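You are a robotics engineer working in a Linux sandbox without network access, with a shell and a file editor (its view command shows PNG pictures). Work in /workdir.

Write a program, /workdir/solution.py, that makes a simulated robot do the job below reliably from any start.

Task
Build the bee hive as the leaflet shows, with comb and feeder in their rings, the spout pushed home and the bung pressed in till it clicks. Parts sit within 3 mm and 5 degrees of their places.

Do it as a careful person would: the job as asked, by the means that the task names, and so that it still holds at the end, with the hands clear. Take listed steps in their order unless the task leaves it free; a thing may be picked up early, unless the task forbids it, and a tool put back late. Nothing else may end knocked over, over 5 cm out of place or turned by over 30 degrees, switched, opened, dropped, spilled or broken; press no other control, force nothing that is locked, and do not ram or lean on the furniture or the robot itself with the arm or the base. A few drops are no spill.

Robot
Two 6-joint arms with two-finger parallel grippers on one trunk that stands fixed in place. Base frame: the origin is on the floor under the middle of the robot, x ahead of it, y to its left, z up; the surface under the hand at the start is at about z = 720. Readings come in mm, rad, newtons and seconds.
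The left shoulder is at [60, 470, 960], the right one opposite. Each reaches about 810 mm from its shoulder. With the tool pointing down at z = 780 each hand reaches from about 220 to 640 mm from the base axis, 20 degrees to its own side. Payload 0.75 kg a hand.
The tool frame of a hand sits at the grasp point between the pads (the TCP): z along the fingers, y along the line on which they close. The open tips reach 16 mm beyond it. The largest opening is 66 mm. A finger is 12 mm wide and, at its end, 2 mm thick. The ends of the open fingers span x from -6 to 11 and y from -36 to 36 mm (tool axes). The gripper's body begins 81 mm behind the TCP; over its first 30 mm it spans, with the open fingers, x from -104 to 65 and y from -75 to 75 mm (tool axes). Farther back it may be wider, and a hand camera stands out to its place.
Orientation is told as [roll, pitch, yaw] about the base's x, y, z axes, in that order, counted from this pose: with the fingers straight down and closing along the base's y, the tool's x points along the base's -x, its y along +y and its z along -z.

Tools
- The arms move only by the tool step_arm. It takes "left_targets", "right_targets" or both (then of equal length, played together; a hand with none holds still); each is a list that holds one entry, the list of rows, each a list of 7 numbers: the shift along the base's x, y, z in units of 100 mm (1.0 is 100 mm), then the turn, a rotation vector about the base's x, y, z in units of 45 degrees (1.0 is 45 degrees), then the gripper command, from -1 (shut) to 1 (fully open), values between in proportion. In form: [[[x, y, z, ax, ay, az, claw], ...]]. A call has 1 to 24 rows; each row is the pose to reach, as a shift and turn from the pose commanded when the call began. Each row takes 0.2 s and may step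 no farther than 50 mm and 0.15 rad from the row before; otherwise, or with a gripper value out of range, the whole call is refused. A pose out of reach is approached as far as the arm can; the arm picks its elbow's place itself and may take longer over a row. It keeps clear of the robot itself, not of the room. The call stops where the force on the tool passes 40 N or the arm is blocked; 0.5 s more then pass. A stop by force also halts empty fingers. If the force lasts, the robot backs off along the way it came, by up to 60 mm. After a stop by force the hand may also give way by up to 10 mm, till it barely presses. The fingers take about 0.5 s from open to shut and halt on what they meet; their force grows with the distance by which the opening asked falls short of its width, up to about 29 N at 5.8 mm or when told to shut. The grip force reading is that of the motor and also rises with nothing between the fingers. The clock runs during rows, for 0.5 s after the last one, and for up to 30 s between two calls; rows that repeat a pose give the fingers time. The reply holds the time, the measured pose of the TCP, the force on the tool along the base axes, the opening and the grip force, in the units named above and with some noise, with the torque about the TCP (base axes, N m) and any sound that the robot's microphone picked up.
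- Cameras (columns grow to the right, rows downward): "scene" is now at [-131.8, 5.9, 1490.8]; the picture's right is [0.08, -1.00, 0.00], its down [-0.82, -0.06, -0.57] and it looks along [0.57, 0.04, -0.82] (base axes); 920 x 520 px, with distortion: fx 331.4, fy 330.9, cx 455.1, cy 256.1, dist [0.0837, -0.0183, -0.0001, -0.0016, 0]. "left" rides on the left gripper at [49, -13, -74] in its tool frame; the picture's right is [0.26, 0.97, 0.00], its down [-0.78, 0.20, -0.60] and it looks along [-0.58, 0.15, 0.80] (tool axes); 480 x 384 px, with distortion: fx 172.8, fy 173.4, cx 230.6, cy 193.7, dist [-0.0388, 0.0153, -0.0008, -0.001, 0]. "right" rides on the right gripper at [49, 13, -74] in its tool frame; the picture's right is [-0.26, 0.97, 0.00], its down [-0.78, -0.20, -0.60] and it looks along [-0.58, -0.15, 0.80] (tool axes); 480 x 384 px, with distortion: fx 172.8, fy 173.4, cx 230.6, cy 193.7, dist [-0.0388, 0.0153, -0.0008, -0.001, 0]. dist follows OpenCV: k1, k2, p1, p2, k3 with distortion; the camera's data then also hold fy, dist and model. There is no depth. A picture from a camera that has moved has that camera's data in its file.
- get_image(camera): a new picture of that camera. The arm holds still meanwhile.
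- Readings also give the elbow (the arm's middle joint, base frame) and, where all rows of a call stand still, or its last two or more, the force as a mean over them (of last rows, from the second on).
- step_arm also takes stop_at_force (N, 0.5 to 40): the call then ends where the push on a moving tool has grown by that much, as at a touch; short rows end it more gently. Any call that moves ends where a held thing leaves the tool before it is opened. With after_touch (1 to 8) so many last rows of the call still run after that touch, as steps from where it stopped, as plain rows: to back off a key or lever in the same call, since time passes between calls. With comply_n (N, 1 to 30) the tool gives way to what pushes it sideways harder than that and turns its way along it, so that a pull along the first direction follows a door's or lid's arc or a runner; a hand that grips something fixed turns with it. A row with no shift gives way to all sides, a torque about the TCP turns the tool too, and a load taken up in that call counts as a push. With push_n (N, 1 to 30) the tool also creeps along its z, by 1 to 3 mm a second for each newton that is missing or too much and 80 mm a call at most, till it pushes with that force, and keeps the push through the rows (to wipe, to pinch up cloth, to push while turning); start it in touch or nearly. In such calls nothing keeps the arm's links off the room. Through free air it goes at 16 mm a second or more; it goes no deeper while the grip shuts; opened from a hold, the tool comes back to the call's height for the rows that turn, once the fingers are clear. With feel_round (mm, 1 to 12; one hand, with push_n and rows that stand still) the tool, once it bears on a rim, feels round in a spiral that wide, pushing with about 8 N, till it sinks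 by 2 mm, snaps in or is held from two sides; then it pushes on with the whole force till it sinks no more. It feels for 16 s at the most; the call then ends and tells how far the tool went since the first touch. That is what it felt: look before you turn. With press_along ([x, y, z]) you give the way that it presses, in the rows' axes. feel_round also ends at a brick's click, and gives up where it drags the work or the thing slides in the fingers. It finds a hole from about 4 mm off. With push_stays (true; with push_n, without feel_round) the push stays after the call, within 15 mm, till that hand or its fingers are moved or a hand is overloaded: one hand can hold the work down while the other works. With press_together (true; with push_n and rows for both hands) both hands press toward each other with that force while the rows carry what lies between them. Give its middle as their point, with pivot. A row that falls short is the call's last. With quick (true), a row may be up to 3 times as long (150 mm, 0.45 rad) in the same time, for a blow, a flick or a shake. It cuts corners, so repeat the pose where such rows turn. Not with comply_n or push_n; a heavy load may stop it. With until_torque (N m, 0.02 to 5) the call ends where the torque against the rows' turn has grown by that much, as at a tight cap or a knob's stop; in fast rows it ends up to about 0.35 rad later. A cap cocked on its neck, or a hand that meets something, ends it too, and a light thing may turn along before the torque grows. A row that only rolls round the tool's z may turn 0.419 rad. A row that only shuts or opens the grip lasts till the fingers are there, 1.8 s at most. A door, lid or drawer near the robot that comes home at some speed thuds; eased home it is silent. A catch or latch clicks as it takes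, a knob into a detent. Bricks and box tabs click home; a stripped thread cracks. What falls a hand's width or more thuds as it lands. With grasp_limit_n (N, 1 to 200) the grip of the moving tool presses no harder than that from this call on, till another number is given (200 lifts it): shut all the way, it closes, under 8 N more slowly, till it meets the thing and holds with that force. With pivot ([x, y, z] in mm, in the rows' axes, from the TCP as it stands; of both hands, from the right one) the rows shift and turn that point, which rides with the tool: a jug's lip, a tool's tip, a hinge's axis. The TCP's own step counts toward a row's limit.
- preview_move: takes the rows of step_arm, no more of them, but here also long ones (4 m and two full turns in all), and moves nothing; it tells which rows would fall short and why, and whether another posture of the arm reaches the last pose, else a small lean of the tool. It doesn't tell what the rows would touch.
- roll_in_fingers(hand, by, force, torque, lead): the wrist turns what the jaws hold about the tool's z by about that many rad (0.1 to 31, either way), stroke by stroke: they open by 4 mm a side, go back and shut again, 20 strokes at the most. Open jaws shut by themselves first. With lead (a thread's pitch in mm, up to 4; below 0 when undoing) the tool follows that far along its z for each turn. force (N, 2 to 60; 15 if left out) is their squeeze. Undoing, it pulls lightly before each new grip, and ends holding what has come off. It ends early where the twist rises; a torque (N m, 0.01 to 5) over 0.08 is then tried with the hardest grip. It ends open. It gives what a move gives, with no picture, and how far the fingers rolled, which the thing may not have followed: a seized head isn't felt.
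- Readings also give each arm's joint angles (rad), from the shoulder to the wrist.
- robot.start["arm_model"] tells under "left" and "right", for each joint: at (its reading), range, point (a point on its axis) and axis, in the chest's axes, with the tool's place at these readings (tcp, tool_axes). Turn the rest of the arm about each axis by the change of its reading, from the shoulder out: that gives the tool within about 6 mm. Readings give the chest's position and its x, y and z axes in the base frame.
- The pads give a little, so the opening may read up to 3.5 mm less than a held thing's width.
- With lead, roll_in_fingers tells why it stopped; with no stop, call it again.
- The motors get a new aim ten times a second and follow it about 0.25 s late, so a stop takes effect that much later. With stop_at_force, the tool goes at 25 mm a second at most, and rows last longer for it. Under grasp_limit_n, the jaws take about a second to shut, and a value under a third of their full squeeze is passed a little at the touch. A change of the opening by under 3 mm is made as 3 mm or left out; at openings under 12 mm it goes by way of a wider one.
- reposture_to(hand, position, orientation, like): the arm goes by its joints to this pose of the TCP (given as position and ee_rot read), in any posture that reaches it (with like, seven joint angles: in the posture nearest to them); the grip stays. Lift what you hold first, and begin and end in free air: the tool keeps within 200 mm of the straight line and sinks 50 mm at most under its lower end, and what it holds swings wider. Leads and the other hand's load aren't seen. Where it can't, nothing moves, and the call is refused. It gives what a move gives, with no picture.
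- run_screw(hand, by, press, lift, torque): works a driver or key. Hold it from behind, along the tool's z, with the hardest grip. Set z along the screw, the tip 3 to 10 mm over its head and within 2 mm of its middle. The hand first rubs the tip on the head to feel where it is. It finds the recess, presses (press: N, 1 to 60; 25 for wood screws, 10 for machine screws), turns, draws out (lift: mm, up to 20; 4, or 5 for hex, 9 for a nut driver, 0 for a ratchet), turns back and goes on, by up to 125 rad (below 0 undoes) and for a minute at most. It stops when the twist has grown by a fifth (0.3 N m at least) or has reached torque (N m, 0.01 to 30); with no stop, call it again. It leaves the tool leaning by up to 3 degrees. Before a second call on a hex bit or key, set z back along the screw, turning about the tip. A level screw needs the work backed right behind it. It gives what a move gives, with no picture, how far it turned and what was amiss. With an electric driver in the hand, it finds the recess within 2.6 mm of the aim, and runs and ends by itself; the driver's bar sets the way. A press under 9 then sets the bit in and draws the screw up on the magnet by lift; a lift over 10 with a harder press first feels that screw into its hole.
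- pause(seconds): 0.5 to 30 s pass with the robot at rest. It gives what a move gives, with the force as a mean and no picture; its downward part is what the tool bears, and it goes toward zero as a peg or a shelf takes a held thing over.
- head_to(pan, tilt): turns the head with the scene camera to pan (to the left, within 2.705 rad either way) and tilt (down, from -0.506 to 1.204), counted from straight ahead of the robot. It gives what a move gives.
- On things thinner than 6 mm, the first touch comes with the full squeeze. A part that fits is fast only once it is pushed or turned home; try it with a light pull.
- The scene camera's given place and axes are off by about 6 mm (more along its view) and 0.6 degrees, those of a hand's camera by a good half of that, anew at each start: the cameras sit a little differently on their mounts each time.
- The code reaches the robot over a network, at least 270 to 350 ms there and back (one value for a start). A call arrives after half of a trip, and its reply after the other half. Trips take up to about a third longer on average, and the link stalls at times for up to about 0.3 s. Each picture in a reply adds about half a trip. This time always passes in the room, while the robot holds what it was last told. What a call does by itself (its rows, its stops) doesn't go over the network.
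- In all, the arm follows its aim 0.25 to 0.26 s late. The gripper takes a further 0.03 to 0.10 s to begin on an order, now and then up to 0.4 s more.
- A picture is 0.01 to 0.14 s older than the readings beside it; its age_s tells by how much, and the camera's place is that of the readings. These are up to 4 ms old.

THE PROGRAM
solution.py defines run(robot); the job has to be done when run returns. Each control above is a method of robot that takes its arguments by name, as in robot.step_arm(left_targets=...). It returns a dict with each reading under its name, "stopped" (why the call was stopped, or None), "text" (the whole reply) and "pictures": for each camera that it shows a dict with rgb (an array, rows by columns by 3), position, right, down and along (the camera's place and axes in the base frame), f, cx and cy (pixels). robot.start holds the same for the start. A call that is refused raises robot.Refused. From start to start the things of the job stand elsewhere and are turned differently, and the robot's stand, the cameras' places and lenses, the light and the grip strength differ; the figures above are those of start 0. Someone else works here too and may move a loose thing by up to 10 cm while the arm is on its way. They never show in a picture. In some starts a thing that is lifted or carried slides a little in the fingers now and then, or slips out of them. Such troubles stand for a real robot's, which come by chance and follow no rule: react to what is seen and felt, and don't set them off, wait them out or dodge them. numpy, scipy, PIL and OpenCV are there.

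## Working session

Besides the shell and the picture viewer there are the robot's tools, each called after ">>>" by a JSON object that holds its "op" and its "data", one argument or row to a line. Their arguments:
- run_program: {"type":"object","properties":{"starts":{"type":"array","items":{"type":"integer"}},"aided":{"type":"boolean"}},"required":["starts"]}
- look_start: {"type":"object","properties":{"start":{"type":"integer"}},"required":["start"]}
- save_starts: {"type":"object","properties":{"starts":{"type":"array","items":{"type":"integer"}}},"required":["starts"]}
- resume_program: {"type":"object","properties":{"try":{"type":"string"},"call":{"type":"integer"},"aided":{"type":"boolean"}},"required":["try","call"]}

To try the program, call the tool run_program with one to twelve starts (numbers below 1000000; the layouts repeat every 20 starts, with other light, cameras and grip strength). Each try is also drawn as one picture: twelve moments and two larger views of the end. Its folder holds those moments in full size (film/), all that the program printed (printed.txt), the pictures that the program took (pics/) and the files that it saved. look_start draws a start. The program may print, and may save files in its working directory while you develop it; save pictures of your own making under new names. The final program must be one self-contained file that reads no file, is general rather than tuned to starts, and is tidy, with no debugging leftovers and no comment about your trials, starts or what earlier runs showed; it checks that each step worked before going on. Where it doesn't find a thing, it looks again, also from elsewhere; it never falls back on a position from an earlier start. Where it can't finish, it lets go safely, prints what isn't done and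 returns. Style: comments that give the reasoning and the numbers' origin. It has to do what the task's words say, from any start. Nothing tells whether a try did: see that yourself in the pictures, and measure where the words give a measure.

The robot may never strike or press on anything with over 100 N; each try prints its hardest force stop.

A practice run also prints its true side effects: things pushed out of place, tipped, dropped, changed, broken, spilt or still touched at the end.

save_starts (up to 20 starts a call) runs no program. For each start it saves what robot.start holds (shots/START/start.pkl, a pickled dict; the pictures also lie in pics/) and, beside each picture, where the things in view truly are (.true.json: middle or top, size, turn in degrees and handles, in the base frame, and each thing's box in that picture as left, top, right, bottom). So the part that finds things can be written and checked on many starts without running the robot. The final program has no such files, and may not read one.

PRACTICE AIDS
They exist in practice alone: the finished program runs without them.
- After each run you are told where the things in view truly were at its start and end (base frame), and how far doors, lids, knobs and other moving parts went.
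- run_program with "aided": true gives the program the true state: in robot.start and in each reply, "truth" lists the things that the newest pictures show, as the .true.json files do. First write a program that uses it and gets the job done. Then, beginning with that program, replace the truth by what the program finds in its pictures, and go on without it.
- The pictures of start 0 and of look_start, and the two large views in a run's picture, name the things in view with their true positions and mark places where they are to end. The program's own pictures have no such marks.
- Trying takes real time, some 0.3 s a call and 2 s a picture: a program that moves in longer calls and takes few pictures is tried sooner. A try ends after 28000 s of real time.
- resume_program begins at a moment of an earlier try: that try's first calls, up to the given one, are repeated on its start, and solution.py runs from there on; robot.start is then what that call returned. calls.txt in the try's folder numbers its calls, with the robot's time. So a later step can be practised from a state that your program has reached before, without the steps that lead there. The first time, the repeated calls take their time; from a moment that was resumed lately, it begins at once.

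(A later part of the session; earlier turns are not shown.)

```bash
cd /workdir/dev; cat mk.py wrap.py ed.py n.sh t2.py rp.py lib.py mock.sh; wc -l mock.py; nproc; free -g
```

```text
"""mk.py [last step] [run first-step] [exp.py]: builds solution.py with the dev wrapper"""
import sys,glob,pickle,base64,zlib
src=''.join(open(f).read() for f in sorted(glob.glob('/workdir/src/[a-z]_*.py')))
exp=open('/workdir/dev/'+sys.argv.pop()).read() if sys.argv[-1].endswith('.py') and len(sys.argv)>1 else ''
last=int(sys.argv[1]) if len(sys.argv)>1 else 99; first=0; state=''; call=0
if len(sys.argv)>2:
    first=int(sys.argv[3]); d=glob.glob(f'/workdir/runs/{sys.argv[2]}*')[0]
    e=[e for e in pickle.load(open(d+'/log.pkl','rb')) if e['kind']=='state' and e['step']==first][0]
    state=base64.b64encode(zlib.compress(e['state'])).decode(); call=e['n']; print('resume',d.split('/')[-1],'call',call)
open('/workdir/solution.py','w').write(src+exp+f'\nLAST={last}; FIRST={first}; CALL0={call}; STATE={state!r}\n'+open('/workdir/dev/wrap.py').read())


# ======== development wrapper
import sys, pickle, time, traceback, base64, zlib
np.set_printoptions(precision=2, suppress=True, linewidth=200)
LOG = []; NOTE = []; CALLS = [CALL0]
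def note(*a):
    NOTE.append('[%d] ' % CALLS[0] + ' '.join(('%.2f' % x) if isinstance(x, float) else str(x) for x in a))
class Tap:
    def __init__(s, r): s.r = r; s.start = r.start; s.Refused = r.Refused
    def __getattr__(s, k):
        f = getattr(s.r, k)
        def g(**kw):
            rep = f(**kw); CALLS[0] += 1
            LOG.append(dict(kind='call', n=CALLS[0], f=k, kw=kw, rep={a: b for a, b in rep.items() if a != 'pictures'}))
            if k == 'get_image': LOG[-1]['pic'] = {a: b for a, b in rep['pictures'][kw['camera']].items() if a != 'rgb'}
            for l in rep['text'].split('\n'):
                if any(w in l.lower() for w in ('sound', 'click', 'thud', 'heard', 'microph')): note('SOUND', l[:200])
            if rep.get('stopped'): note('STOPPED', rep['stopped'])
            return rep
        return g
def _spy(cls, name, after):
    f = getattr(cls, name)
    def g(self, *a, **k):
        r = f(self, *a, **k); after(self, r, *a, **k); return r
    setattr(cls, name, g)
_last = {}
_spy(Sight, 'fit', lambda s, r, *a: r[3] >= _last.get('met', 0) and _last.update(met=r[3], T=r[0], share=s.edges(r[0])[1], score=s.match(r[0], 0)[0]))
_upd = World.update
def upd(self, measure, R, gate=np.inf):
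    r, H = measure(); _last['chi'] = float(r @ np.linalg.solve(H @ self.P @ H.T + R, r)); _last['r'] = r
    return _upd(self, measure, R, gate)
World.update = upd
_trk = World.track
def trk(self, pic, name, *a):
    _last.clear(); LOG.append(dict(kind='track', n=CALLS[0], name=name, cam=pic.camera, world=pickle.dumps(self.__dict__)))
    ok = _trk(self, pic, name, *a); r = _last.get('r', np.zeros(6)); LOG[-1].update(ok=ok, T=_last.get('T'))
    note('  track', pic.camera, name, 'ok' if ok else 'FAIL', 'met %.2f sc %.2f sh %.2f chi %.0f' % (_last['met'], _last['score'], _last['share'], _last.get('chi', -1)), 'r', np.round(r[:3], 1), np.round(r[3:] / DEG, 1))
    return ok
World.track = trk
_spy(World, 'search', lambda s, r, pic, name, *a: note('  search', pic.camera, name, [(round(float(x), 2), F[:2, 3].round().tolist()) for x, F in r[:2]]))
_spy(Rig, 'settle', lambda s, r, side, T, *a, **k: note('  settle', side, r, (s.world.pose(side)[:3, 3] - T[:3, 3]).round(1)))
_spy(Rig, 'grip', lambda s, r, side, *a, **k: note('grip', side, a, s.world.opening[side], s.reply[side + '_gripper_force']))
_spy(Rig, 'press', lambda s, r, side, T, f, **k: note('  press', f, (s.world.pose(side) - T)[:3, 3].round(1), s.reply.get(side + '_mean force')))
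_spy(Job, 'plan', lambda s, r, name, *a, **k: note('plan', name, r[0], 'G', r[1][:3, 3].round(), 'z', r[1][:3, 2], 'goal', r[2][:3, 3].round()))
_spy(Job, 'plan_drag', lambda s, r, *a: note('drag', r[0], 'z', r[1][:3, 2], 'to', r[2][-1][:3, 3].round(), heading(r[2][0][:3, 0]), heading(r[2][-1][:3, 0])))
_spy(Job, 'to_go', lambda s, r, name: (NOTE[-1].endswith(str(r.round(1))) or note('  to_go', name, r.round(1))))
_miss = miss
def miss(name, T, goal):
    r = _miss(name, T, goal); note('  miss', name, r[0].round(1), float(r[1])); return r
_drv = Rig.drive
def drv(self, side, path, *a, **k):
    e = dict(kind='drive', n=CALLS[0], side=side, q0=self.world.q[side].copy(), aim0=self.aim[side].copy(), trim=self.trim[side].copy(), path=path - self.world.error(side), held=self.held(side), free=(a[0] if a else k.get('free', True)))
    try: return _drv(self, side, path, *a, **k)
    finally: e.update(q1=self.world.q[side].copy(), aim1=self.aim[side].copy()); LOG.append(e)
Rig.drive = drv
_cmd = Rig.command
def cmd(self, side, commands, *a, **k):
    e = dict(kind='cmd', n=CALLS[0], side=side, q0=self.world.q[side].copy(), aim=self.aim[side].copy(), trim=self.trim[side].copy(), commands=np.array(commands), held=self.held(side))
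    try: return _cmd(self, side, commands, *a, **k)
    finally: e['q1'] = self.world.q[side].copy(); LOG.append(e)
Rig.command = cmd
_sb = Setback.__init__
def sb(self, *a): note('SETBACK', *a); Exception.__init__(self, *a)
Setback.__init__ = sb
_steps = Job.steps
def steps(self):
    out = []
    for i, (nm, f) in enumerate(_steps(self)):
        def g(f=f, i=i):
            if i > LAST: raise KeyboardInterrupt
            LOG.append(dict(kind='state', n=CALLS[0], step=i, state=pickle.dumps({k: (v.__dict__ if k == 'world' else v) for k, v in self.__dict__.items() if k not in ('robot', 'reply')})))
            note('=== step', i, getattr(f, '__name__', None) or f.args, 't=%.0f cpu=%.0f' % (self.reply['t'], time.process_time())); return f()
        if i >= FIRST: out.append((nm, g))
    return out
Job.steps = steps
if STATE:
    def init(self, robot):
        d = pickle.loads(zlib.decompress(base64.b64decode(STATE))); w = World(); w.__dict__ = d.pop('world'); self.__dict__.update(d); self.world = w; self.robot = robot; self.reply = robot.start
    Job.__init__ = init; Job.begin = lambda s: None
    _ov = Job.overview
    Job.overview = lambda s: _ov(s) if CALLS[0] > CALL0 else None
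_run = run
def run(robot):
    t0 = time.time()
    try: _run(Tap(robot))
    except KeyboardInterrupt: pass
    except Exception: note(traceback.format_exc()[-1500:] if not isinstance(sys.exc_info()[1], Setback) else 'END ' + str(sys.exc_info()[1]))
    open('notes.txt', 'w').write('\n'.join(NOTE) + '\n'); pickle.dump(LOG, open('log.pkl', 'wb'))
    print('real %.0f s, cpu %.0f s, calls %d' % (time.time() - t0, time.process_time(), CALLS[0]), '|', NOTE[-1][-300:])
def sub(f,a,b,n=1):
    p='/workdir/'+(f if '/' in f else 'src/'+f); s=open(p).read(); assert s.count(a)>=1 and (n==0 or s.count(a)==n),(f,s.count(a),a[:60]); open(p,'w').write(s.replace(a,b))
def span(f,a,b,new):
    p='/workdir/'+(f if '/' in f else 'src/'+f); s=open(p).read(); i=s.index(a); j=s.index(b,i) if b else len(s); open(p,'w').write(s[:i]+new+s[j:])
#!/bin/bash
# n.sh RUN [a b] [all]: notes without the successful tracks
f=$(ls -d /workdir/runs/$1*)/notes.txt
if [ "$4" = all ]; then grep -v " scene " $f; else grep -v "track scene" $f | grep -v "track.* ok " | grep -v "settle.*True" | grep -v "FAIL met 0.00"; fi | awk -F'[][]' -v a=${2:-0} -v b=${3:-9999} '$2>=a && $2<=b' | sed 's/ r \[0. 0. 0.\] \[0. 0. 0.\]//' | cut -c1-150
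"""t2.py run a b side names...: truth per call (parts relative to the floor's ring, in its axes)"""
from lib import *
R=Run(sys.argv[1]); a,b=int(sys.argv[2]),int(sys.argv[3]); S=sys.argv[4]; inv_={v:k for k,v in NAMES.items()}
last=None
for e in R.log:
    if e['kind']=='call' and a<=e['n']<=b:
        rep=e['rep']; tr={t['name']:t for t in rep.get('truth',[])}; out=''
        if 'hive floor' in tr:
            f=tr['hive floor']; F=shift(*f['centre'][:2],0)@turn(Z,f['yaw'])@shift(0,15,0); out+='floor %s y%d t%d'%(np.round(F[:2,3],1),f['yaw'],f['tilt'])
        for k in sys.argv[5:]:
            for t in rep.get('truth',[]):
                if k in t['name']: out+=' | %s %s y%d t%d'%(k,np.round(apply(inv(F),np.array(t['centre'])),1),wrap(t['yaw']-f['yaw']),t['tilt'])
        if e['f']=='get_image' and out==last: continue
        last=out
        print(e['n'],e['f'][:4],e['kw'].get('camera','')[:1],out,*(['|',rep[S+'_position'],rep[S+'_opening'],rep[S+'_wrist_force'],rep.get('heard') or ''] if S+'_position' in rep else []))
"""rp.py run n[:name] ... : replays tracks; red = prior, green = result"""
from lib import *
R=Run(sys.argv[1]); full='-f' in sys.argv; tiles=[]
for a in [a for a in sys.argv[2:] if a!='-f']:
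    n,_,nm=a.partition(':'); p=R.pic(int(n))
    for e in R.tracks:
        if e['n']==int(n) and nm in e['name']:
            w=R.world(e); name=e['name']; cam=p.camera+' camera'; T0=w.relative(cam,name)[0]; ok=w.track(p,name); T=w.relative(cam,name)[0]; si=w.sight(p,name)
            if not ok and e['T'] is not None: T=e['T']
            pts=p.pixels(apply(T,SHAPES[name].skin)); pts=pts[p.within(pts)]
            if len(pts)==0: continue
            c=(pts.min(0)+pts.max(0))/2; h=max((pts.max(0)-pts.min(0)).max()*.6,25); size=480
            if full: c=p.size/2; h=p.size[0]/2; size=720
            k=size/2/h; M=np.array([[k,0,size/2-c[0]*k],[0,k,size/2-c[1]*k]])
            im=cv2.warpAffine(p.rgb[:,:,::-1].astype(np.uint8),M,(size,size),flags=cv2.INTER_CUBIC)
            for TT,col in ((T0,(0,0,255)),(T,(0,255,0))):
                for u in p.pixels(apply(TT,si.edges(TT)[0][:,:3])): cv2.circle(im,tuple(int(round(x*8)) for x in M@np.r_[u,1]),9,col,-1,cv2.LINE_AA,3)
            cv2.putText(im,f'{n} {p.camera} {name} {ok}',(4,16),0,.5,(255,255,255),1); tiles.append(im)
k=2 if full else 3
while len(tiles)%k and len(tiles)>k: tiles.append(tiles[0]*0)
cv2.imwrite('/workdir/dev/v.png',np.vstack([np.hstack(tiles[i:i+k]) for i in range(0,len(tiles),k)]))
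import glob,pickle,json,os,sys,time
src=''.join(open(f).read() for f in sorted(glob.glob('/workdir/src/[a-z]_*.py')))
open('/workdir/dev/built.py','w').write(src)
from built import *
from show import grid as montage
np.set_printoptions(precision=2,suppress=True,linewidth=170)
NAMES={'hive lid':'lid','blue brood frame':'blue frame','green riser frame':'green frame','yellow honey frame':'first yellow frame','hive floor':'floor','brood board':'first board','honey board':'second board','wax comb':'comb','orange feeder':'feeder','entrance spout':'spout','cork bung':'bung'}
def true_poses(things):
    out={}
    for t in things:
        n=NAMES.get(t['name'])
        if n is None: continue
        if n in out: n='second yellow frame'
        T=pose(p=t['centre'])@turn(Z,t['yaw'])
        if n=='spout': T=T@turn(X,90)@turn(Z,90)@shift(0,0,-22)
        else: T=T@shift(0,15 if n=='floor' else 0,-t['size'][2]/2)
        out[n]=T
    return out
def shot(s):
    st=pickle.load(open(f'/workdir/shots/{s}/start.pkl','rb'))
    return st,true_poses(json.load(open(f'/workdir/shots/{s}/pics/000_scene.true.json'))['things'])
def overlay(pic,items,s=2,im=None):
    im=cv2.resize(pic.rgb[:,:,::-1].astype(np.uint8),None,fx=s,fy=s,interpolation=cv2.INTER_CUBIC) if im is None else im
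    for sight,T in items:
        for u in pic.pixels(apply(T,sight.edges(T)[0][:,:3])): cv2.circle(im,tuple(int(round(a*8)) for a in (u+.5)*s-.5),6,(0,255,0),-1,cv2.LINE_AA,3)
    return im
def read_pose(rep,side):
    r,p,y=rep[side+'_ee_rot']; return pose(rot(Z*y)@rot(Y*p)@rot(X*r),rep[side+'_position'])@DOWN
def world_of(st):
    w=World()
    for side in SIDES:
        T=read_pose(st,side); w.read(side,inverse(side,T)); w.opening[side]=st[side+'_opening']
        w.put(side+' camera',side,inv(T)@Picture(side,st['pictures'][side]).told,spread(3,.35))
    return w
class Run:
    def __init__(s,run):
        s.dir=sorted(glob.glob(f'/workdir/runs/{run}*'))[0]; s.log=pickle.load(open(s.dir+'/log.pkl','rb'))
        calls=[e for e in s.log if e['kind']=='call' and 'pic' in e]
        files=[f for f in sorted(glob.glob(s.dir+'/pics/*.png'),key=lambda f:int(os.path.basename(f).split('_')[0])) if not os.path.basename(f).startswith('000_')]
        files=files[len(files)-len(calls):]
        s.pics={e['n']:(e,f) for e,f in zip(calls,files)}
        s.tracks=[e for e in s.log if e['kind']=='track']
    def pic(s,n):
        e,f=s.pics[n]; p=Picture(e['kw']['camera'],dict(e['pic'],rgb=cv2.imread(f)[:,:,::-1])); p.prepare(); return p
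    def world(s,e):
        w=World(); w.__dict__=pickle.loads(e['world']); return w
def crop(im,uv,s,size=400):
    c=(uv.min(0)+uv.max(0))/2*s; h=max((uv.max(0)-uv.min(0)).max()*s*.6,70)
    M=np.array([[size/2/h,0,size/2-c[0]*size/2/h],[0,size/2/h,size/2-c[1]*size/2/h]])
    return cv2.warpAffine(im,M,(size,size),flags=cv2.INTER_AREA)
export OMP_NUM_THREADS=1 OPENBLAS_NUM_THREADS=1; python3 mock.py 0 1 2 3 4 5 6 7 8 9 > o1 2>&1 & sleep 1; python3 mock.py 10 11 12 13 14 15 16 17 18 19 > o2 2>&1; wait; cat o1 o2
65 mock.py
2
               total        used        free      shared  buff/cache   available
Mem:               3           0           3           0           0           3
Swap:              0           0           0
```

View /workdir/start0/pics/000_scene.png

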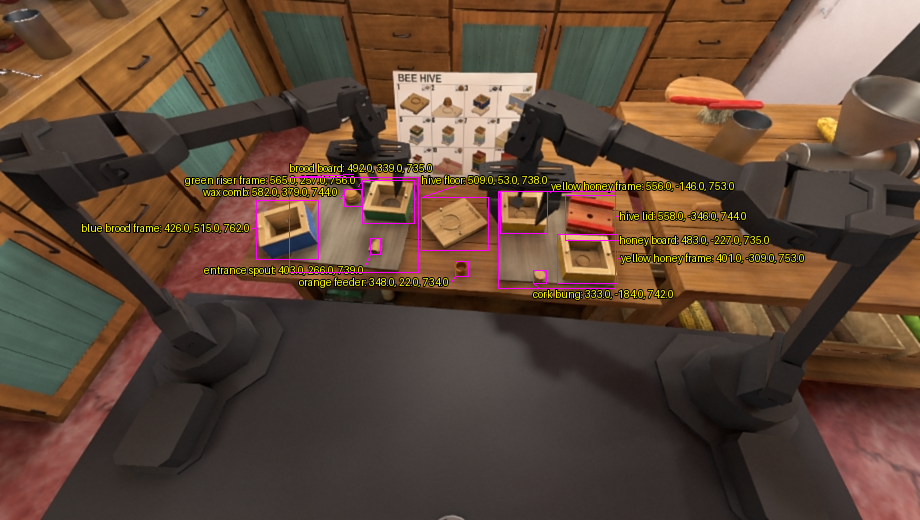

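```bash
cd /workdir/dev; cat mock.py; ls /workdir/runs/024_start27 | head; for s in 22 23 24 25 26 27 28 29 30 31 32 34; do echo "== $s"; grep -E "SETBACK|STOPPED|SOUND" /workdir/runs/024_start$s/notes.txt | cut -c1-130 | head -24; done
```

```text
from lib import *
import built,traceback
from scipy.spatial.transform import Rotation as Rot
def layout(s):
    st,W=shot(s)
    for c in ('left','right'):
        for n,T in true_poses(json.load(open(f'/workdir/shots/{s}/pics/000_{c}.true.json'))['things']).items():
            if n not in W and 'yellow' not in n: W[n]=T
    for n in W:
        if 'frame' in n or n=='lid': W[n][2,3]=np.clip(W[n][2,3],720,728)
    return st,W
class Fake:
    class Refused(Exception): pass
    def __init__(s,st): s.start=st; s.T={h:read_pose(st,h) for h in SIDES}; s.o={h:66. for h in SIDES}; s.t=0; s.n=0; s.width=10; s.pics=0; s.low=1e9
    def rep(s):
        r=dict(stopped=None,text='',heard='snap',t=s.t); s.n+=1
        for h in SIDES:
            r[h+'_position']=s.T[h][:3,3]; r[h+'_ee_rot']=Rot.from_matrix((s.T[h]@inv(DOWN))[:3,:3]).as_euler('xyz'); r[h+'_opening']=s.o[h]
            q=inverse(h,s.T[h]); r[h+'_joint angles']=np.insert(q,2,0); r[h+'_wrist_force']=r[h+'_mean force']=np.zeros(3); r[h+'_gripper_force']=0
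        return r
    def head_to(s,**k): return s.rep()
    def pause(s,**k): return s.rep()
    def step_arm(s,**k):
        for h in SIDES:
            rows=k.get(h+'_targets')
            if rows:
                A=s.T[h]; last=A; assert len(rows[0])<=24
                for r in rows[0]:
                    T=pose(rot(np.array(r[3:6])*45*DEG)@A[:3,:3],A[:3,3]+100*np.array(r[:3])); x=twist(inv(last)@T); assert norm(x[:3])<50 and norm(x[3:])<.15,x; last=T; s.t+=.2
                    assert -1<=r[6]<=1
                s.T[h]=last; o=(r[6]+1)*33; s.o[h]=s.width if o==0 else o; s.t+=.8
        return s.rep()
class Pic:
    def __init__(s,c): s.camera=c
class Si:
    def match(s,*a): return (1,None)
    def edges(s,*a): return ([0]*30,1)
def go(s,verbose=False):
    st,W=layout(s)
    if len(W)<12: print(s,'incomplete',set(SHAPES)-set(W))
    Rig.slack=lambda r,s,q:(np.zeros(6),np.full(6,1e-9)); bot=Fake(st)
    def pic(self,c): bot.pics+=1; return Pic(c)
    Rig.picture=pic; World.track=lambda *a:True; World.sight=lambda *a:Si(); World.stand=lambda *a:True
    job=Job(bot); job.world.put('scene camera',None,np.eye(4),spread(1,1))
    for n,T in W.items(): job.world.put(n,None,T,spread(1,1))
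    job.world.search=lambda *a,**k:[]
    def reach(side,name,G,*a,**k):
        bot.width=46 if name=='blue frame' and job.world.parent[name] else 0 if job.world.parent[name] else grasps(name)[1]; out.append('%s:%s%d'%(name[:3] if 'yel' not in name else 'yel',side[0],np.degrees(np.arccos(min(1,-(job.world.pose(name)@G)[2,2]))).round())); return Job.reach(job,side,name,G,*a,**k)
    job.start_spout=lambda side:job.slide(side,job.tool_at('spout',14))
    job.start_bung=lambda side:job.slide(side,job.tool_at('bung',4))
    job.reach=reach; out=[]; t0=time.time()
    extra(job,bot)
    for i,(_,step) in enumerate(job.steps()):
        nm=getattr(step,'args',[None])[0]
        if nm in SHAPES and nm not in W: job.world.put(nm,*SEATS[nm],spread(1,1)); job.built.append(nm); continue
        for n in SEATS:
            if n not in W: job.inspected.add(n)
        try: job.overview(); step()
        except Exception as e:
            out.append('FAIL %s %s'%(i,e if isinstance(e,Setback) and not verbose else traceback.format_exc()[-900:])); break
        if i==0: job.world.P*=1e-3
    print(s,'cpu %.0f sim %.0f calls %d pics %d'%(time.time()-t0,bot.t,bot.n,bot.pics),' '.join(out),flush=True)
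def extra(job,bot): pass
if __name__=='__main__':
    for s in map(int,sys.argv[1:]): go(s,len(sys.argv)==2)
calls.txt
film
film.png
log.pkl
notes.txt
pics
printed.txt
solution.py
== 22
[304] SOUND heard: snap
== 23
[56] STOPPED stopped in row 14 (right hand): the held thing left the tool; the commanded pose is now the measured one
[56] SETBACK the right arm stopped in row 14 (right hand): the held thing left the tool; the commanded pose is now the measured on
[90] STOPPED stopped in row 6 (left hand): the held thing left the tool; the commanded pose is now the measured one
[90] SETBACK the left arm stopped in row 6 (left hand): the held thing left the tool; the commanded pose is now the measured one
[175] SETBACK the blue frame is not seated
[193] SETBACK the hive is not where it was
[195] SETBACK the right arm does not reach so far
[197] SETBACK the right arm does not reach so far
[199] SETBACK the right arm does not reach so far
[201] SETBACK the right arm does not reach so far
[203] SETBACK the right arm does not reach so far
[203] SETBACK no clear way for the left arm
== 24
[202] SETBACK the green frame is not to be seen in its place
[221] SETBACK the green frame is nowhere to be seen
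[233] SETBACK the green frame is nowhere to be seen
[245] SETBACK the green frame is nowhere to be seen
[257] SETBACK the green frame is nowhere to be seen
[269] SETBACK the green frame is nowhere to be seen
== 25
[283] SOUND heard: thud
[283] STOPPED stopped in row 11 (right hand): the held thing left the tool; the commanded pose is now the measured one
[283] SETBACK the right arm stopped in row 11 (right hand): the held thing left the tool; the commanded pose is now the measured o
[405] SOUND heard: snap
== 26
[381] SETBACK the lid is not where it was
[396] SOUND heard: snap
== 27
[44] STOPPED stopped in row 8 (right hand): the held thing left the tool; the commanded pose is now the measured one
[44] SETBACK the right arm stopped in row 8 (right hand): the held thing left the tool; the commanded pose is now the measured one
[128] SETBACK the left arm is held back
[277] SETBACK the second yellow frame is not where it was
[306] SETBACK the right arm is held back
[343] SETBACK the right arm is held back
[380] SETBACK the right arm is held back
[408] SOUND heard: thud
[408] STOPPED stopped in row 8 (right hand): the held thing left the tool; the commanded pose is now the measured one
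[408] SETBACK the right arm stopped in row 8 (right hand): the held thing left the tool; the commanded pose is now the measured on
[520] SETBACK the feeder does not go into its place
[703] SOUND heard: snap
== 28
[83] SETBACK the comb is not seated
[145] SETBACK the comb does not go into its place
[147] SETBACK the right arm does not reach so far
[149] SETBACK the right arm does not reach so far
[151] SETBACK the right arm does not reach so far
[153] SETBACK the right arm does not reach so far
[155] SETBACK the right arm does not reach so far
== 29
[332] SOUND heard: snap
== 30
[334] SOUND heard: snap
== 31
[207] SETBACK the green frame is not seated
[366] SOUND heard: snap
== 32
[104] SETBACK the comb is not to be seen in its place
[126] SETBACK the comb is nowhere to be seen
[137] SETBACK the right arm is held back
[155] SETBACK the comb is nowhere to be seen
[166] STOPPED stopped in row 10 (right hand): the force on the tool passed its limit at 48 N (the readings are from after the stop
[166] SETBACK the right arm stopped in row 10 (right hand): the force on the tool passed its limit at 48 N (the readings are from 
[181] SETBACK the comb is nowhere to be seen
== 34
[166] SETBACK no way to grasp the spout
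[166] SETBACK no way to grasp the spout
[170] SETBACK no way to grasp the spout
[170] SETBACK no way to grasp the spout
[174] SETBACK no way to grasp the spout
[174] SETBACK no way to grasp the spout
[178] SETBACK no way to grasp the spout
[178] SETBACK no way to grasp the spout
[182] SETBACK no way to grasp the spout
[182] SETBACK no way to grasp the spout
[186] SETBACK no way to grasp the spout
[186] SETBACK no way to grasp the spout
```

```bash
cd /workdir/dev; ./n.sh 024_start27 236 345; ./n.sh 024_start27 118 130
```

```text
[238]   to_go first yellow frame [-2.8 -0.1 17.8]
[239]   to_go first yellow frame [1.8 0.2 5.6]
[241]   to_go first yellow frame [-1.6 -1.5 11.3]
[247]   to_go first yellow frame [-1.2  0.5  9. ]
[248]   to_go first yellow frame [ 1.  -0.5 11.2]
[249]   to_go first yellow frame [-0.6 -2.5 17.4]
[250]   to_go first yellow frame [-1.  -2.6 17.7]
[256]   to_go first yellow frame [-0.7  0.2  8.1]
[258]   to_go first yellow frame [-2.3 -0.8 10.7]
[264]   to_go first yellow frame [0.5 0.2 7.6]
[266]   to_go first yellow frame [-0.3  0.7  2.6]
[267] grip right (30.0,) 30.40 0.00
[270]   miss first yellow frame [-0.9 -0.4  0.5] 1.12
[273] === step 8 ('second yellow frame',) t=631 cpu=64
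[275]   miss second yellow frame [-198.3 -302.4 -163.2] 57.17
[275] plan second yellow frame right G [54. -3. 30.] z [-0. -0. -1.] goal [416. -34. 892.]
[277]   track right second yellow frame FAIL met 0.17 sc 0.07 sh 0.75 chi -1
[277]   search right second yellow frame [(0.32, [409.0, -338.0]), (0.29, [409.0, -338.0])]
[277] SETBACK the second yellow frame is not where it was
[279] === step 8 ('second yellow frame',) t=646 cpu=66
[281]   miss second yellow frame [-171.  -251.5 -163.3] 56.82
[281] plan second yellow frame right G [54. -3. 30.] z [-0. -0. -1.] goal [416. -34. 892.]
[287]   settle right False [0.8 0.5 2.5]
[291]   settle right False [-1.1 -0.1  0.3]
[292] grip right (0, 200) 17.40 32.60
[295]   track left blue frame FAIL met 0.34 sc 0.05 sh 0.33 chi -1
[301]   track left first yellow frame FAIL met 0.28 sc 0.20 sh 0.40 chi -1
[301]   track left blue frame FAIL met 0.32 sc 0.04 sh 0.30 chi -1
[302]   to_go second yellow frame [-2.7 -0.  14.2]
[303]   to_go second yellow frame [-0.7 -0.  15.5]
[304]   to_go second yellow frame [-1.1 -0.9 20.7]
[305]   track left first yellow frame FAIL met 0.31 sc 0.12 sh 0.36 chi -1
[305]   to_go second yellow frame [-1.2 -1.3 21.2]
[306] SETBACK the right arm is held back
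[314] grip right (30.0,) 30.40 0.00
[318] === step 8 ('second yellow frame',) t=735 cpu=70
[320]   miss second yellow frame [-170.3 -251.  -163.1] 56.78
[320] plan second yellow frame right G [54. -3. 30.] z [-0. -0. -1.] goal [416. -34. 892.]
[326]   settle right False [1.2 0.9 2. ]
[329] grip right (0, 200) 17.40 33.30
[335]   track left first yellow frame FAIL met 0.24 sc 0.21 sh 0.60 chi -1
[338]   track left first yellow frame FAIL met 0.26 sc 0.19 sh 0.41 chi -1
[339]   to_go second yellow frame [-2.  -0.7 13.4]
[340]   to_go second yellow frame [-0.3 -1.4 17.4]
[341]   to_go second yellow frame [-0.9 -3.5 23.3]
[342]   track left first yellow frame FAIL met 0.29 sc 0.12 sh 0.36 chi -1
[342]   to_go second yellow frame [-1.5 -3.7 23.2]
[343] SETBACK the right arm is held back
[120]   miss blue frame [-0.8 -0.6  0.1] 0.07
[122]   search scene spout [(0.34, [417.0, 152.0]), (0.34, [417.0, 154.0])]
[122] === step 5 ('spout',) t=302 cpu=43
[124]   track left spout FAIL met 0.33 sc 0.24 sh 1.00 chi -1
[124]   search left spout [(0.23, [415.0, 149.0]), (0.22, [415.0, 148.0])]
[124]   track left spout FAIL met 0.33 sc 0.24 sh 1.00 chi -1
[124]   track left spout FAIL met 0.30 sc 0.23 sh 1.00 chi -1
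[124]   track left spout FAIL met 0.31 sc 0.25 sh 1.00 chi -1
[127]   to_go spout [-30.1 114.8 107. ]
[127] plan spout left G [17.  0. 27.] z [-1.  0. -0.] goal [436. 152. 739.]
[128] SETBACK the left arm is held back
```

```bash
cd /workdir/dev; cat > k1.py <<'E'
from lib import *
R=Run(sys.argv[1]); a,b=int(sys.argv[2]),int(sys.argv[3])
for e in R.log:
    if e['kind']=='drive' and a<=e['n']<=b:
        S=e['side']; tgt=np.array(e['path'])[-1]
        print(e['n'],S[0],(e['held'] or '')[:6],'F' if e['free'] else '-',len(e['path']),'q',e['q1'].round(2),'move',((tgt-e['q0'])*1e3).round(),'err',((e['q1']-tgt)*1e3).round(),'aim-q',((e['aim1']-e['q1'])*1e3).round(),'trim',(e['trim']*1e3).round(),'dxyz',(forward(S,e['q1'])-forward(S,tgt))[:3,3].round(1))
E
python3 k1.py 024_start27 284 308
```

```text
284 r  F 1 q [0.48 0.46 1.91 0.03 0.77 0.51] move [  0.  22.   0. -14.  -6.   7.] err [  1. -12.  -1.  11.  10.  -4.] aim-q [  7.  24.   4. -29. -23.  19.] trim [  2.  16.  11. -16. -15.  12.] dxyz [-0.5  1.8  4.8]
285 r  F 1 q [0.48 0.47 1.91 0.02 0.77 0.51] move [  0.  12.   0. -12.  -9.   6.] err [ -0. -10.  -0.   3.   8.  -6.] aim-q [  7.  26.   3. -24. -24.  23.] trim [  2.  20.  10. -20. -18.  14.] dxyz [0.1 0.4 3.8]
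286 r  F 1 q [0.48 0.47 1.91 0.02 0.77 0.51] move [ 0. 10.  0. -2. -7.  6.] err [ 0. -6.  0.  2.  1. -6.] aim-q [  7.  27.   3. -25. -21.  25.] trim [  2.  24.  10. -21. -21.  16.] dxyz [0.5 0.7 2.4]
287 r  F 4 q [0.48 0.53 1.91 0.02 0.7  0.52] move [  2.  65.   4.  -7. -65.  12.] err [-2. -7.  1.  3. -0. -0.] aim-q [  9.  28.   1. -25. -18.  21.] trim [  2.  26.  10. -21. -22.  18.] dxyz [1.  0.1 2.4]
288 r  F 1 q [0.48 0.53 1.91 0.02 0.7  0.52] move [ 0.  6.  0.  1. -1. -5.] err [ 1. -4.  0.  1. -3.  4.] aim-q [  7.  28.   1. -19. -15.  10.] trim [  2.  27.   9. -21. -20.  17.] dxyz [1.1 0.9 1.5]
289 r  F 1 q [0.48 0.53 1.92 0.02 0.7  0.52] move [ 0.  4.  0. -2.  3. -2.] err [ 0. -2.  2.  3.  5.  2.] aim-q [  7.  27.  -1. -27. -19.  11.] trim [  2.  28.   9. -21. -19.  15.] dxyz [-1.3 -0.1  0.4]
290 r  F 1 q [0.48 0.53 1.91 0.02 0.7  0.51] move [ 0.  0.  0. -4. -6. -1.] err [ 0.  1. -1.  3.  6. -6.] aim-q [  7.  25.   0. -28. -25.  17.] trim [  2.  29.   9. -22. -20.  15.] dxyz [-1.   0.1 -0.1]
292 r second F 3 q [0.48 0.47 1.9  0.02 0.77 0.51] move [ -0. -62.  -3.  -0.  64.   0.] err [ -1.   3. -15.   0.   9.  -6.] aim-q [  7.  -5.  -1. -25. -25.  19.] trim [  2.  29.   9. -24. -23.  17.] dxyz [4.  1.5 2.2]
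293 l  F 13 q [ 0.48  0.63  1.08  0.94  1.44 -0.82] move [ 493. 1097. -888.  915. -220. -880.] err [  4.  -3.  13. -11.  -9.  -9.] aim-q [  0.  -2. -36.  14.  10.   6.] trim [-4.  1. -0.  5. -1. -1.] dxyz [-1.5  0.  -4.4]
295 r second F 29 q [ 0.92  0.62  0.97  0.04  1.57 -1.19] move [  438.   104.  -805.     2.   705. -1705.] err [  -1.   44. -122.   15.   94.    5.] aim-q [  7. -51.  95. -16. -93.  -6.] trim [  2.  26.  14. -22. -25.  16.] dxyz [ 2.7  7.5 13.8]
299 r second F 7 q [ 0.91  0.61  1.04  0.02  1.51 -1.2 ] move [  -3.  -36.  145.  -23. -120.   -2.] err [ -5.  24. -74.   4.  62.  -5.] aim-q [  0. -78. 106. -15. -97.   2.] trim [  1. -15.  51.  -9. -40.  -0.] dxyz [4.1 2.3 9.9]
301 r second - 10 q [ 0.91  0.6   1.09  0.02  1.46 -1.2 ] move [  5. -17.  95.  -3. -88.   3.] err [ -5.   8. -39.   8.  33.  -3.] aim-q [ 13. -70.  94. -19. -88.   8.] trim [  3. -22.  73.  -9. -60.   2.] dxyz [2.4 1.5 7.5]
302 r second - 20 q [ 0.91  0.6   1.09  0.02  1.47 -1.19] move [  5.  -8.  42.  -8. -36.   3.] err [ -4.   6. -45.   9.  48.  -1.] aim-q [ 11. -63.  83. -18. -89.  -1.] trim [  3. -20.  67.  -8. -54.   2.] dxyz [ 0.9  0.7 10.2]
303 r second - 20 q [ 0.91  0.59  1.07  0.03  1.49 -1.19] move [  4.  -6.  45.  -9. -48.   1.] err [ -3.   6. -62.  11.  64.   0.] aim-q [ 10. -57.  81. -17. -90.  -3.] trim [  2. -15.  50.  -6. -41.   1.] dxyz [ 0.7  1.6 15.4]
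305 r second F 1 q [ 0.91  0.6   0.97  0.03  1.57 -1.2 ] move [  0.  -2. -13.  -0.  15.   0.] err [  0.   3. -93.   3.  71.  -2.] aim-q [  6. -55.  96. -10. -92.  -0.] trim [  1. -10.  32.  -4. -26.   1.] dxyz [ 2.9  4.9 26.2]
307 r second F 4 q [ 0.91  0.69  0.62  0.04  1.84 -1.19] move [   0.   17. -163.    0.  146.    2.] err [  -0.   78. -180.    9.  117.    2.] aim-q [   7.  -96.  178.  -16. -135.    2.] trim [  1.  -9.  31.  -4. -25.   1.] dxyz [ 2.8  6.  12.2]
308 r second F 26 q [0.47 0.43 1.91 0.05 0.79 0.49] move [ -435.  -225.  1285.    -8. -1058.  1698.] err [ -3. -39.   5.  21.  10. -15.] aim-q [ -3.  26.   1. -20. -19.  12.] trim [  1. -39.  98.  -3. -68.  -0.] dxyz [ 1.1  2.8 14.2]
```

```bash
cd /workdir/dev; cat > k2.py <<'E'
from lib import *
for run in sys.argv[1:]:
    R=Run(run); print('==',run)
    for e in R.log:
        if e['kind']=='call' and e['rep'].get('stopped'): print(e['n'],e['rep']['text'][:900])
    for S in SIDES:
        rows=[]
        for e in R.log:
            if e['kind']=='call' and e['rep'].get('stopped') and S in e['rep']['stopped']:
                if rows: print(S,'n',len(rows),'mean',np.mean(rows,0).round(1),'sd',np.std(rows,0).round(1))
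                rows=[]; print(S,'stop',e['n'])
            if e['kind']=='drive' and e['side']==S and e['free'] and len(e['path'])>6 and not e['held'] and np.abs(e['aim1']-e['q1']).max()>0:
                q=e['q1']; points,_,T=links(S,q); out=(norm(points[3,:2]-SHOULDER[S][:2])/550)**2
                sag=np.array([0,-5-15*out,-12-4*out,0,3,0])*1e-3; play=np.array([5.5,4+11*out,7,2.3,1.5,3.3])*1e-3
                p=np.array(e['path']); way=np.zeros(6)
                for a,b in zip(p,p[1:]): way=np.where(np.abs(b-a)>4e-4,np.sign(b-a),way)
                A=forward(S,e['aim1']); B=forward(S,q+sag+way*play)
                rows.append(np.r_[(B-A)[:3,3],rotvec(B[:3,:3]@A[:3,:3].T)/DEG])
        if rows: print(S,'n',len(rows),'mean',np.mean(rows,0).round(1),'sd',np.std(rows,0).round(1))
E
python3 k2.py 024_start27 024_start23 024_start25 024_start22 024_start29 024_start32 | cut -c1-420
```

```text
== 024_start27
44 t: 128.5
left_position: [274.9, 466.6, 1080.6]
left_ee_rot: [-0.035, 0.016, 0.091]
left_wrist_force: [0.3, 0.0, 0.2]
left_ft_torque: [-0.04, 0.0, -0.01]
left_opening: 66.0
left_gripper_force: 0.2
left_joint angles: [-0.019, -0.466, 0.0, 1.951, 0.037, 1.669, 0.075]
left_elbow: [-21.1, 468.1, 1255.0]
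right_position: [431.4, -30.4, 764.8]
right_ee_rot: [0.016, -0.339, -0.393]
right_wrist_force: [0.7, 2.1, 1.7]
right_ft_torque: [-0.04, 0.04, -0.05]
right_opening: 0.0
right_gripper_force: 17.6
right_joint angles: [0.981, 0.981, 0.0, 1.016, -0.374, 1.089, 1.536]
right_elbow: [216.9, -234.8, 1077.1]
right joints allow a turn about the tool's z of: [1.396, -4.538]
chest position: [-0.1, 0.0, 960.1]
chest axes: [[1.0, 0.0, 0.0], [0.0, 1.0, 0.0], [0.0, 0.0, 1.0]]
head pan, tilt: [0.0, 0.799]
stopped in row 8 (right hand): the held thing left the tool; the commanded pose is now the measured one
408 t: 933.6
left_position: [456.9, 81.7, 1010.2]
left_ee_rot: [-0.775, -0.576, -0.932]
left_wrist_force: [-1.2, 1.5, 0.0]
left_ft_torque: [0.04, 0.0, 0.02]
left_opening: 66.0
left_gripper_force: 0.0
left_joint angles: [0.483, 0.63, 0.0, 1.066, 0.935, 1.449, -0.815]
left_elbow: [259.0, 365.9, 1167.0]
right_position: [419.8, -274.1, 943.2]
right_ee_rot: [0.023, 0.001, -0.009]
right_wrist_force: [-0.7, -1.1, -0.1]
right_ft_torque: [-0.01, -0.03, -0.04]
right_opening: 0.0
right_gripper_force: 26.0
right_joint angles: [0.489, 0.222, 0.0, 1.677, 0.023, 1.234, 0.487]
right_elbow: [168.9, -412.1, 1240.1]
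right joints allow a turn about the tool's z of: [2.443, -3.491]
chest position: [-0.0, 0.0, 960.1]
chest axes: [[1.0, 0.0, 0.0], [0.0, 1.0, 0.0], [0.0, 0.0, 1.0]]
head pan, tilt: [0.0, 0.799]
heard: thud
stopped in row 8 (right hand): the held thing left the tool; the commanded pose is now the mea
left n 7 mean [-0.5  0.5 -2.   0.1  0.1 -0. ] sd [1.5 1.4 1.8 0.2 0.1 0.3]
left stop 44
left n 27 mean [ 0.2  0.2 -1.   0.4  0.1 -0.2] sd [3.8 4.2 2.  0.2 0.3 0.6]
left stop 408
left n 11 mean [-1.4  3.4  2.5  0.7  0.2 -0.1] sd [1.2 0.8 1.7 0.3 0.3 0.5]
right n 9 mean [-0.1  0.8 -2.4 -0.1  0.   0.1] sd [1.4 1.  0.6 0.2 0.2 0.3]
right stop 44
right n 30 mean [ 3.4  4.3 14.5  0.9 -0.2 -0.1] sd [1.3 1.3 1.6 0.7 0.7 0.4]
right stop 408
right n 17 mean [ 3.1  2.1  8.5  0.4 -1.   0.1] sd [1.1 1.2 1.3 0.6 0.7 0.3]
== 024_start23
56 t: 151.1
left_position: [275.0, 474.1, 1077.6]
left_ee_rot: [0.019, 0.012, -0.012]
left_wrist_force: [-0.6, -0.7, 0.6]
left_ft_torque: [-0.02, -0.03, 0.02]
left_opening: 66.0
left_gripper_force: 0.1
left_joint angles: [-0.002, -0.466, 0.0, 1.962, -0.019, 1.658, -0.016]
left_elbow: [-21.8, 470.1, 1255.0]
right_position: [420.0, -35.2, 763.6]
right_ee_rot: [-0.043, -0.344, -0.782]
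right_wrist_force: [2.0, 4.4, 3.2]
right_ft_torque: [-0.02, 0.09, -0.02]
right_opening: 0.0
right_gripper_force: 26.3
right_joint angles: [0.993, 1.119, 0.0, 0.745, -0.33, 1.405, 1.857]
right_elbow: [222.1, -222.0, 1038.1]
right joints allow a turn about the tool's z of: [1.047, -4.887]
chest position: [-0.1, -0.1, 960.0]
chest axes: [[1.0, 0.0, 0.0001], [0.0, 1.0, 0.0], [-0.0001, 0.0, 1.0]]
head pan, tilt: [0.0, 0.798]
stopped in row 14 (right hand): the held thing left the tool; the commanded pose is now the me
90 t: 236.3
left_position: [560.2, 270.9, 831.4]
left_ee_rot: [0.022, -0.162, -0.487]
left_wrist_force: [-1.1, 0.7, 0.0]
left_ft_torque: [-0.07, -0.02, 0.01]
left_opening: 0.0
left_gripper_force: 25.6
left_joint angles: [0.38, 0.677, 0.0, 1.333, -0.005, 0.967, -0.103]
left_elbow: [278.1, 383.0, 1156.1]
right_position: [461.4, -132.3, 847.5]
right_ee_rot: [1.115, -0.12, 0.553]
right_wrist_force: [-0.5, 0.0, 0.2]
right_ft_torque: [-0.01, -0.01, 0.01]
right_opening: 66.0
right_gripper_force: 0.1
right_joint angles: [0.353, 0.89, 0.0, 1.276, 1.119, 1.433, -0.73]
right_elbow: [314.0, -375.8, 1103.1]
left joints allow a turn about the tool's z of: [2.967, -3.142]
chest position: [-0.0, -0.1, 960.0]
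chest axes: [[1.0, 0.0, 0.0], [0.0, 1.0, 0.0], [0.0, 0.0, 1.0]]
head pan, tilt: [0.0, 0.798]
stopped in row 6 (left hand): the held thing left the tool; the commanded pose is now the measured one
left n 7 mean [-0.1  0.1 -2.3  0.1  0.1 -0.1] sd [0.9 1.3 0.5 0.1 0.2 0.2]
left stop 56
left n 4 mean [-2.  -1.  -2.8  0.3 -0.1 -0.1] sd [1.7 1.6 1.  0.1 0.1 0.1]
left stop 90
left n 10 mean [ 5.2 -2.3 12.4  0.1 -1.1 -0.4] sd [1.3 1.  1.7 0.9 0.8 0.5]
right n 11 mean [-1.1  0.1 -1.4 -0.1  0.2  0. ] sd [1.3 1.4 1.2 0.1 0.1 0.2]
right stop 56
right n 11 mean [ 2.9  4.3 15.7  1.2  0.6 -0.2] sd [1.3 1.3 2.  0.4 0.7 0.5]
== 024_start25
283 t: 627.2
left_position: [348.0, 140.1, 1044.3]
left_ee_rot: [-0.007, -0.81, -1.115]
left_wrist_force: [0.9, -0.5, 0.7]
left_ft_torque: [0.04, 0.04, -0.01]
left_opening: 66.0
left_gripper_force: 0.1
left_joint angles: [0.724, -0.154, 0.0, 2.007, 0.532, 0.588, -0.735]
left_elbow: [69.9, 460.9, 1266.0]
right_position: [598.1, -331.4, 1052.3]
right_ee_rot: [-0.044, -0.476, 1.349]
right_wrist_force: [-2.9, -0.8, -2.1]
right_ft_torque: [-0.02, -0.07, 0.02]
right_opening: 0.0
right_gripper_force: 23.9
right_joint angles: [0.099, 0.593, 0.0, 0.796, 0.435, 1.548, -1.204]
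right_elbow: [276.0, -448.0, 1175.0]
right joints allow a turn about the tool's z of: [4.189, -1.745]
chest position: [0.0, -0.1, 959.9]
chest axes: [[1.0, 0.0, 0.0], [0.0, 1.0, 0.0], [0.0, 0.0, 1.0]]
head pan, tilt: [0.002, 0.799]
heard: thud
stopped in row 11 (right hand): the held thing left the tool; the commanded pose is now
left n 29 mean [-1.3 -0.2 -1.2  0.2  0.1 -0. ] sd [1.9 1.4 1.8 0.2 0.2 0.3]
left stop 283
left n 6 mean [-1.7  0.8  3.3  0.2 -0.3 -0.2] sd [1.2 1.6 1.1 0.2 0.2 0.2]
right n 23 mean [-1.3  0.8 -1.9 -0.2  0.   0.1] sd [1.9 2.  1.7 0.2 0.2 0.3]
right stop 283
right n 7 mean [-0.5  1.6 12.4 -0.5 -0.8  0.6] sd [1.3 2.3 2.2 1.  0.4 0.6]
== 024_start22
left n 27 mean [-0.9 -0.4 -1.6  0.3  0.  -0. ] sd [1.4 1.4 1.7 0.3 0.2 0.3]
right n 28 mean [-1.3  0.1 -1.7 -0.1  0.1  0.1] sd [1.6 1.5 2.  0.2 0.2 0.3]
== 024_start29
left n 28 mean [-1.2  0.5 -1.8  0.3  0.  -0. ] sd [1.8 1.4 2.4 0.3 0.2 0.3]
right n 35 mean [-1.2  0.3 -1.7 -0.1  0.1  0.1] sd [1.8 1.6 1.4 0.2 0.2 0.2]
== 024_start32
166 t: 401.1
left_position: [286.0, 477.0, 1080.9]
left_ee_rot: [0.051, -0.026, -0.04]
left_wrist_force: [0.3, 0.1, 0.4]
left_ft_torque: [0.01, 0.04, 0.02]
left_opening: 65.8
left_gripper_force: 0.0
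left_joint angles: [0.014, -0.456, 0.0, 1.944, -0.051, 1.627, -0.03]
left_elbow: [-19.0, 471.0, 1256.1]
right_position: [534.9, -665.7, 832.1]
right_ee_rot: [-0.459, 0.07, 0.698]
right_wrist_force: [-1.5, 1.1, 5.3]
right_ft_torque: [0.19, 0.18, 0.09]
right_opening: 66.1
right_gripper_force: 0.1
right_joint angles: [-0.274, 0.529, 0.0, 1.679, -0.524, 0.649, -0.611]
right_elbow: [254.8, -525.1, 1189.1]
right joints allow a turn about the tool's z of: [3.665, -2.443]
chest position: [-0.3, 0.2, 960.1]
chest axes: [[1.0, 0.0, 0.0002], [0.0, 1.0, -0.0002], [-0.0002, 0.0002, 1.0]]
head pan, tilt: [-0.002, 0.799]
stops so far: 1, the hardest at 48 N
stopped in row 10 (right hand): the force on the tool 
left n 26 mean [-0.6 -0.8 -1.4  0.2  0.1 -0.2] sd [1.8 1.8 1.4 0.2 0.2 0.4]
right n 31 mean [-1.3  0.7 -0.8 -0.   0.2  0. ] sd [1.5 1.8 3.  0.2 0.2 0.3]
right stop 166
right n 6 mean [ 3.   0.1 14.8 -1.  -0.9 -0.6] sd [1.1 1.7 2.5 0.3 0.2 0.2]
```

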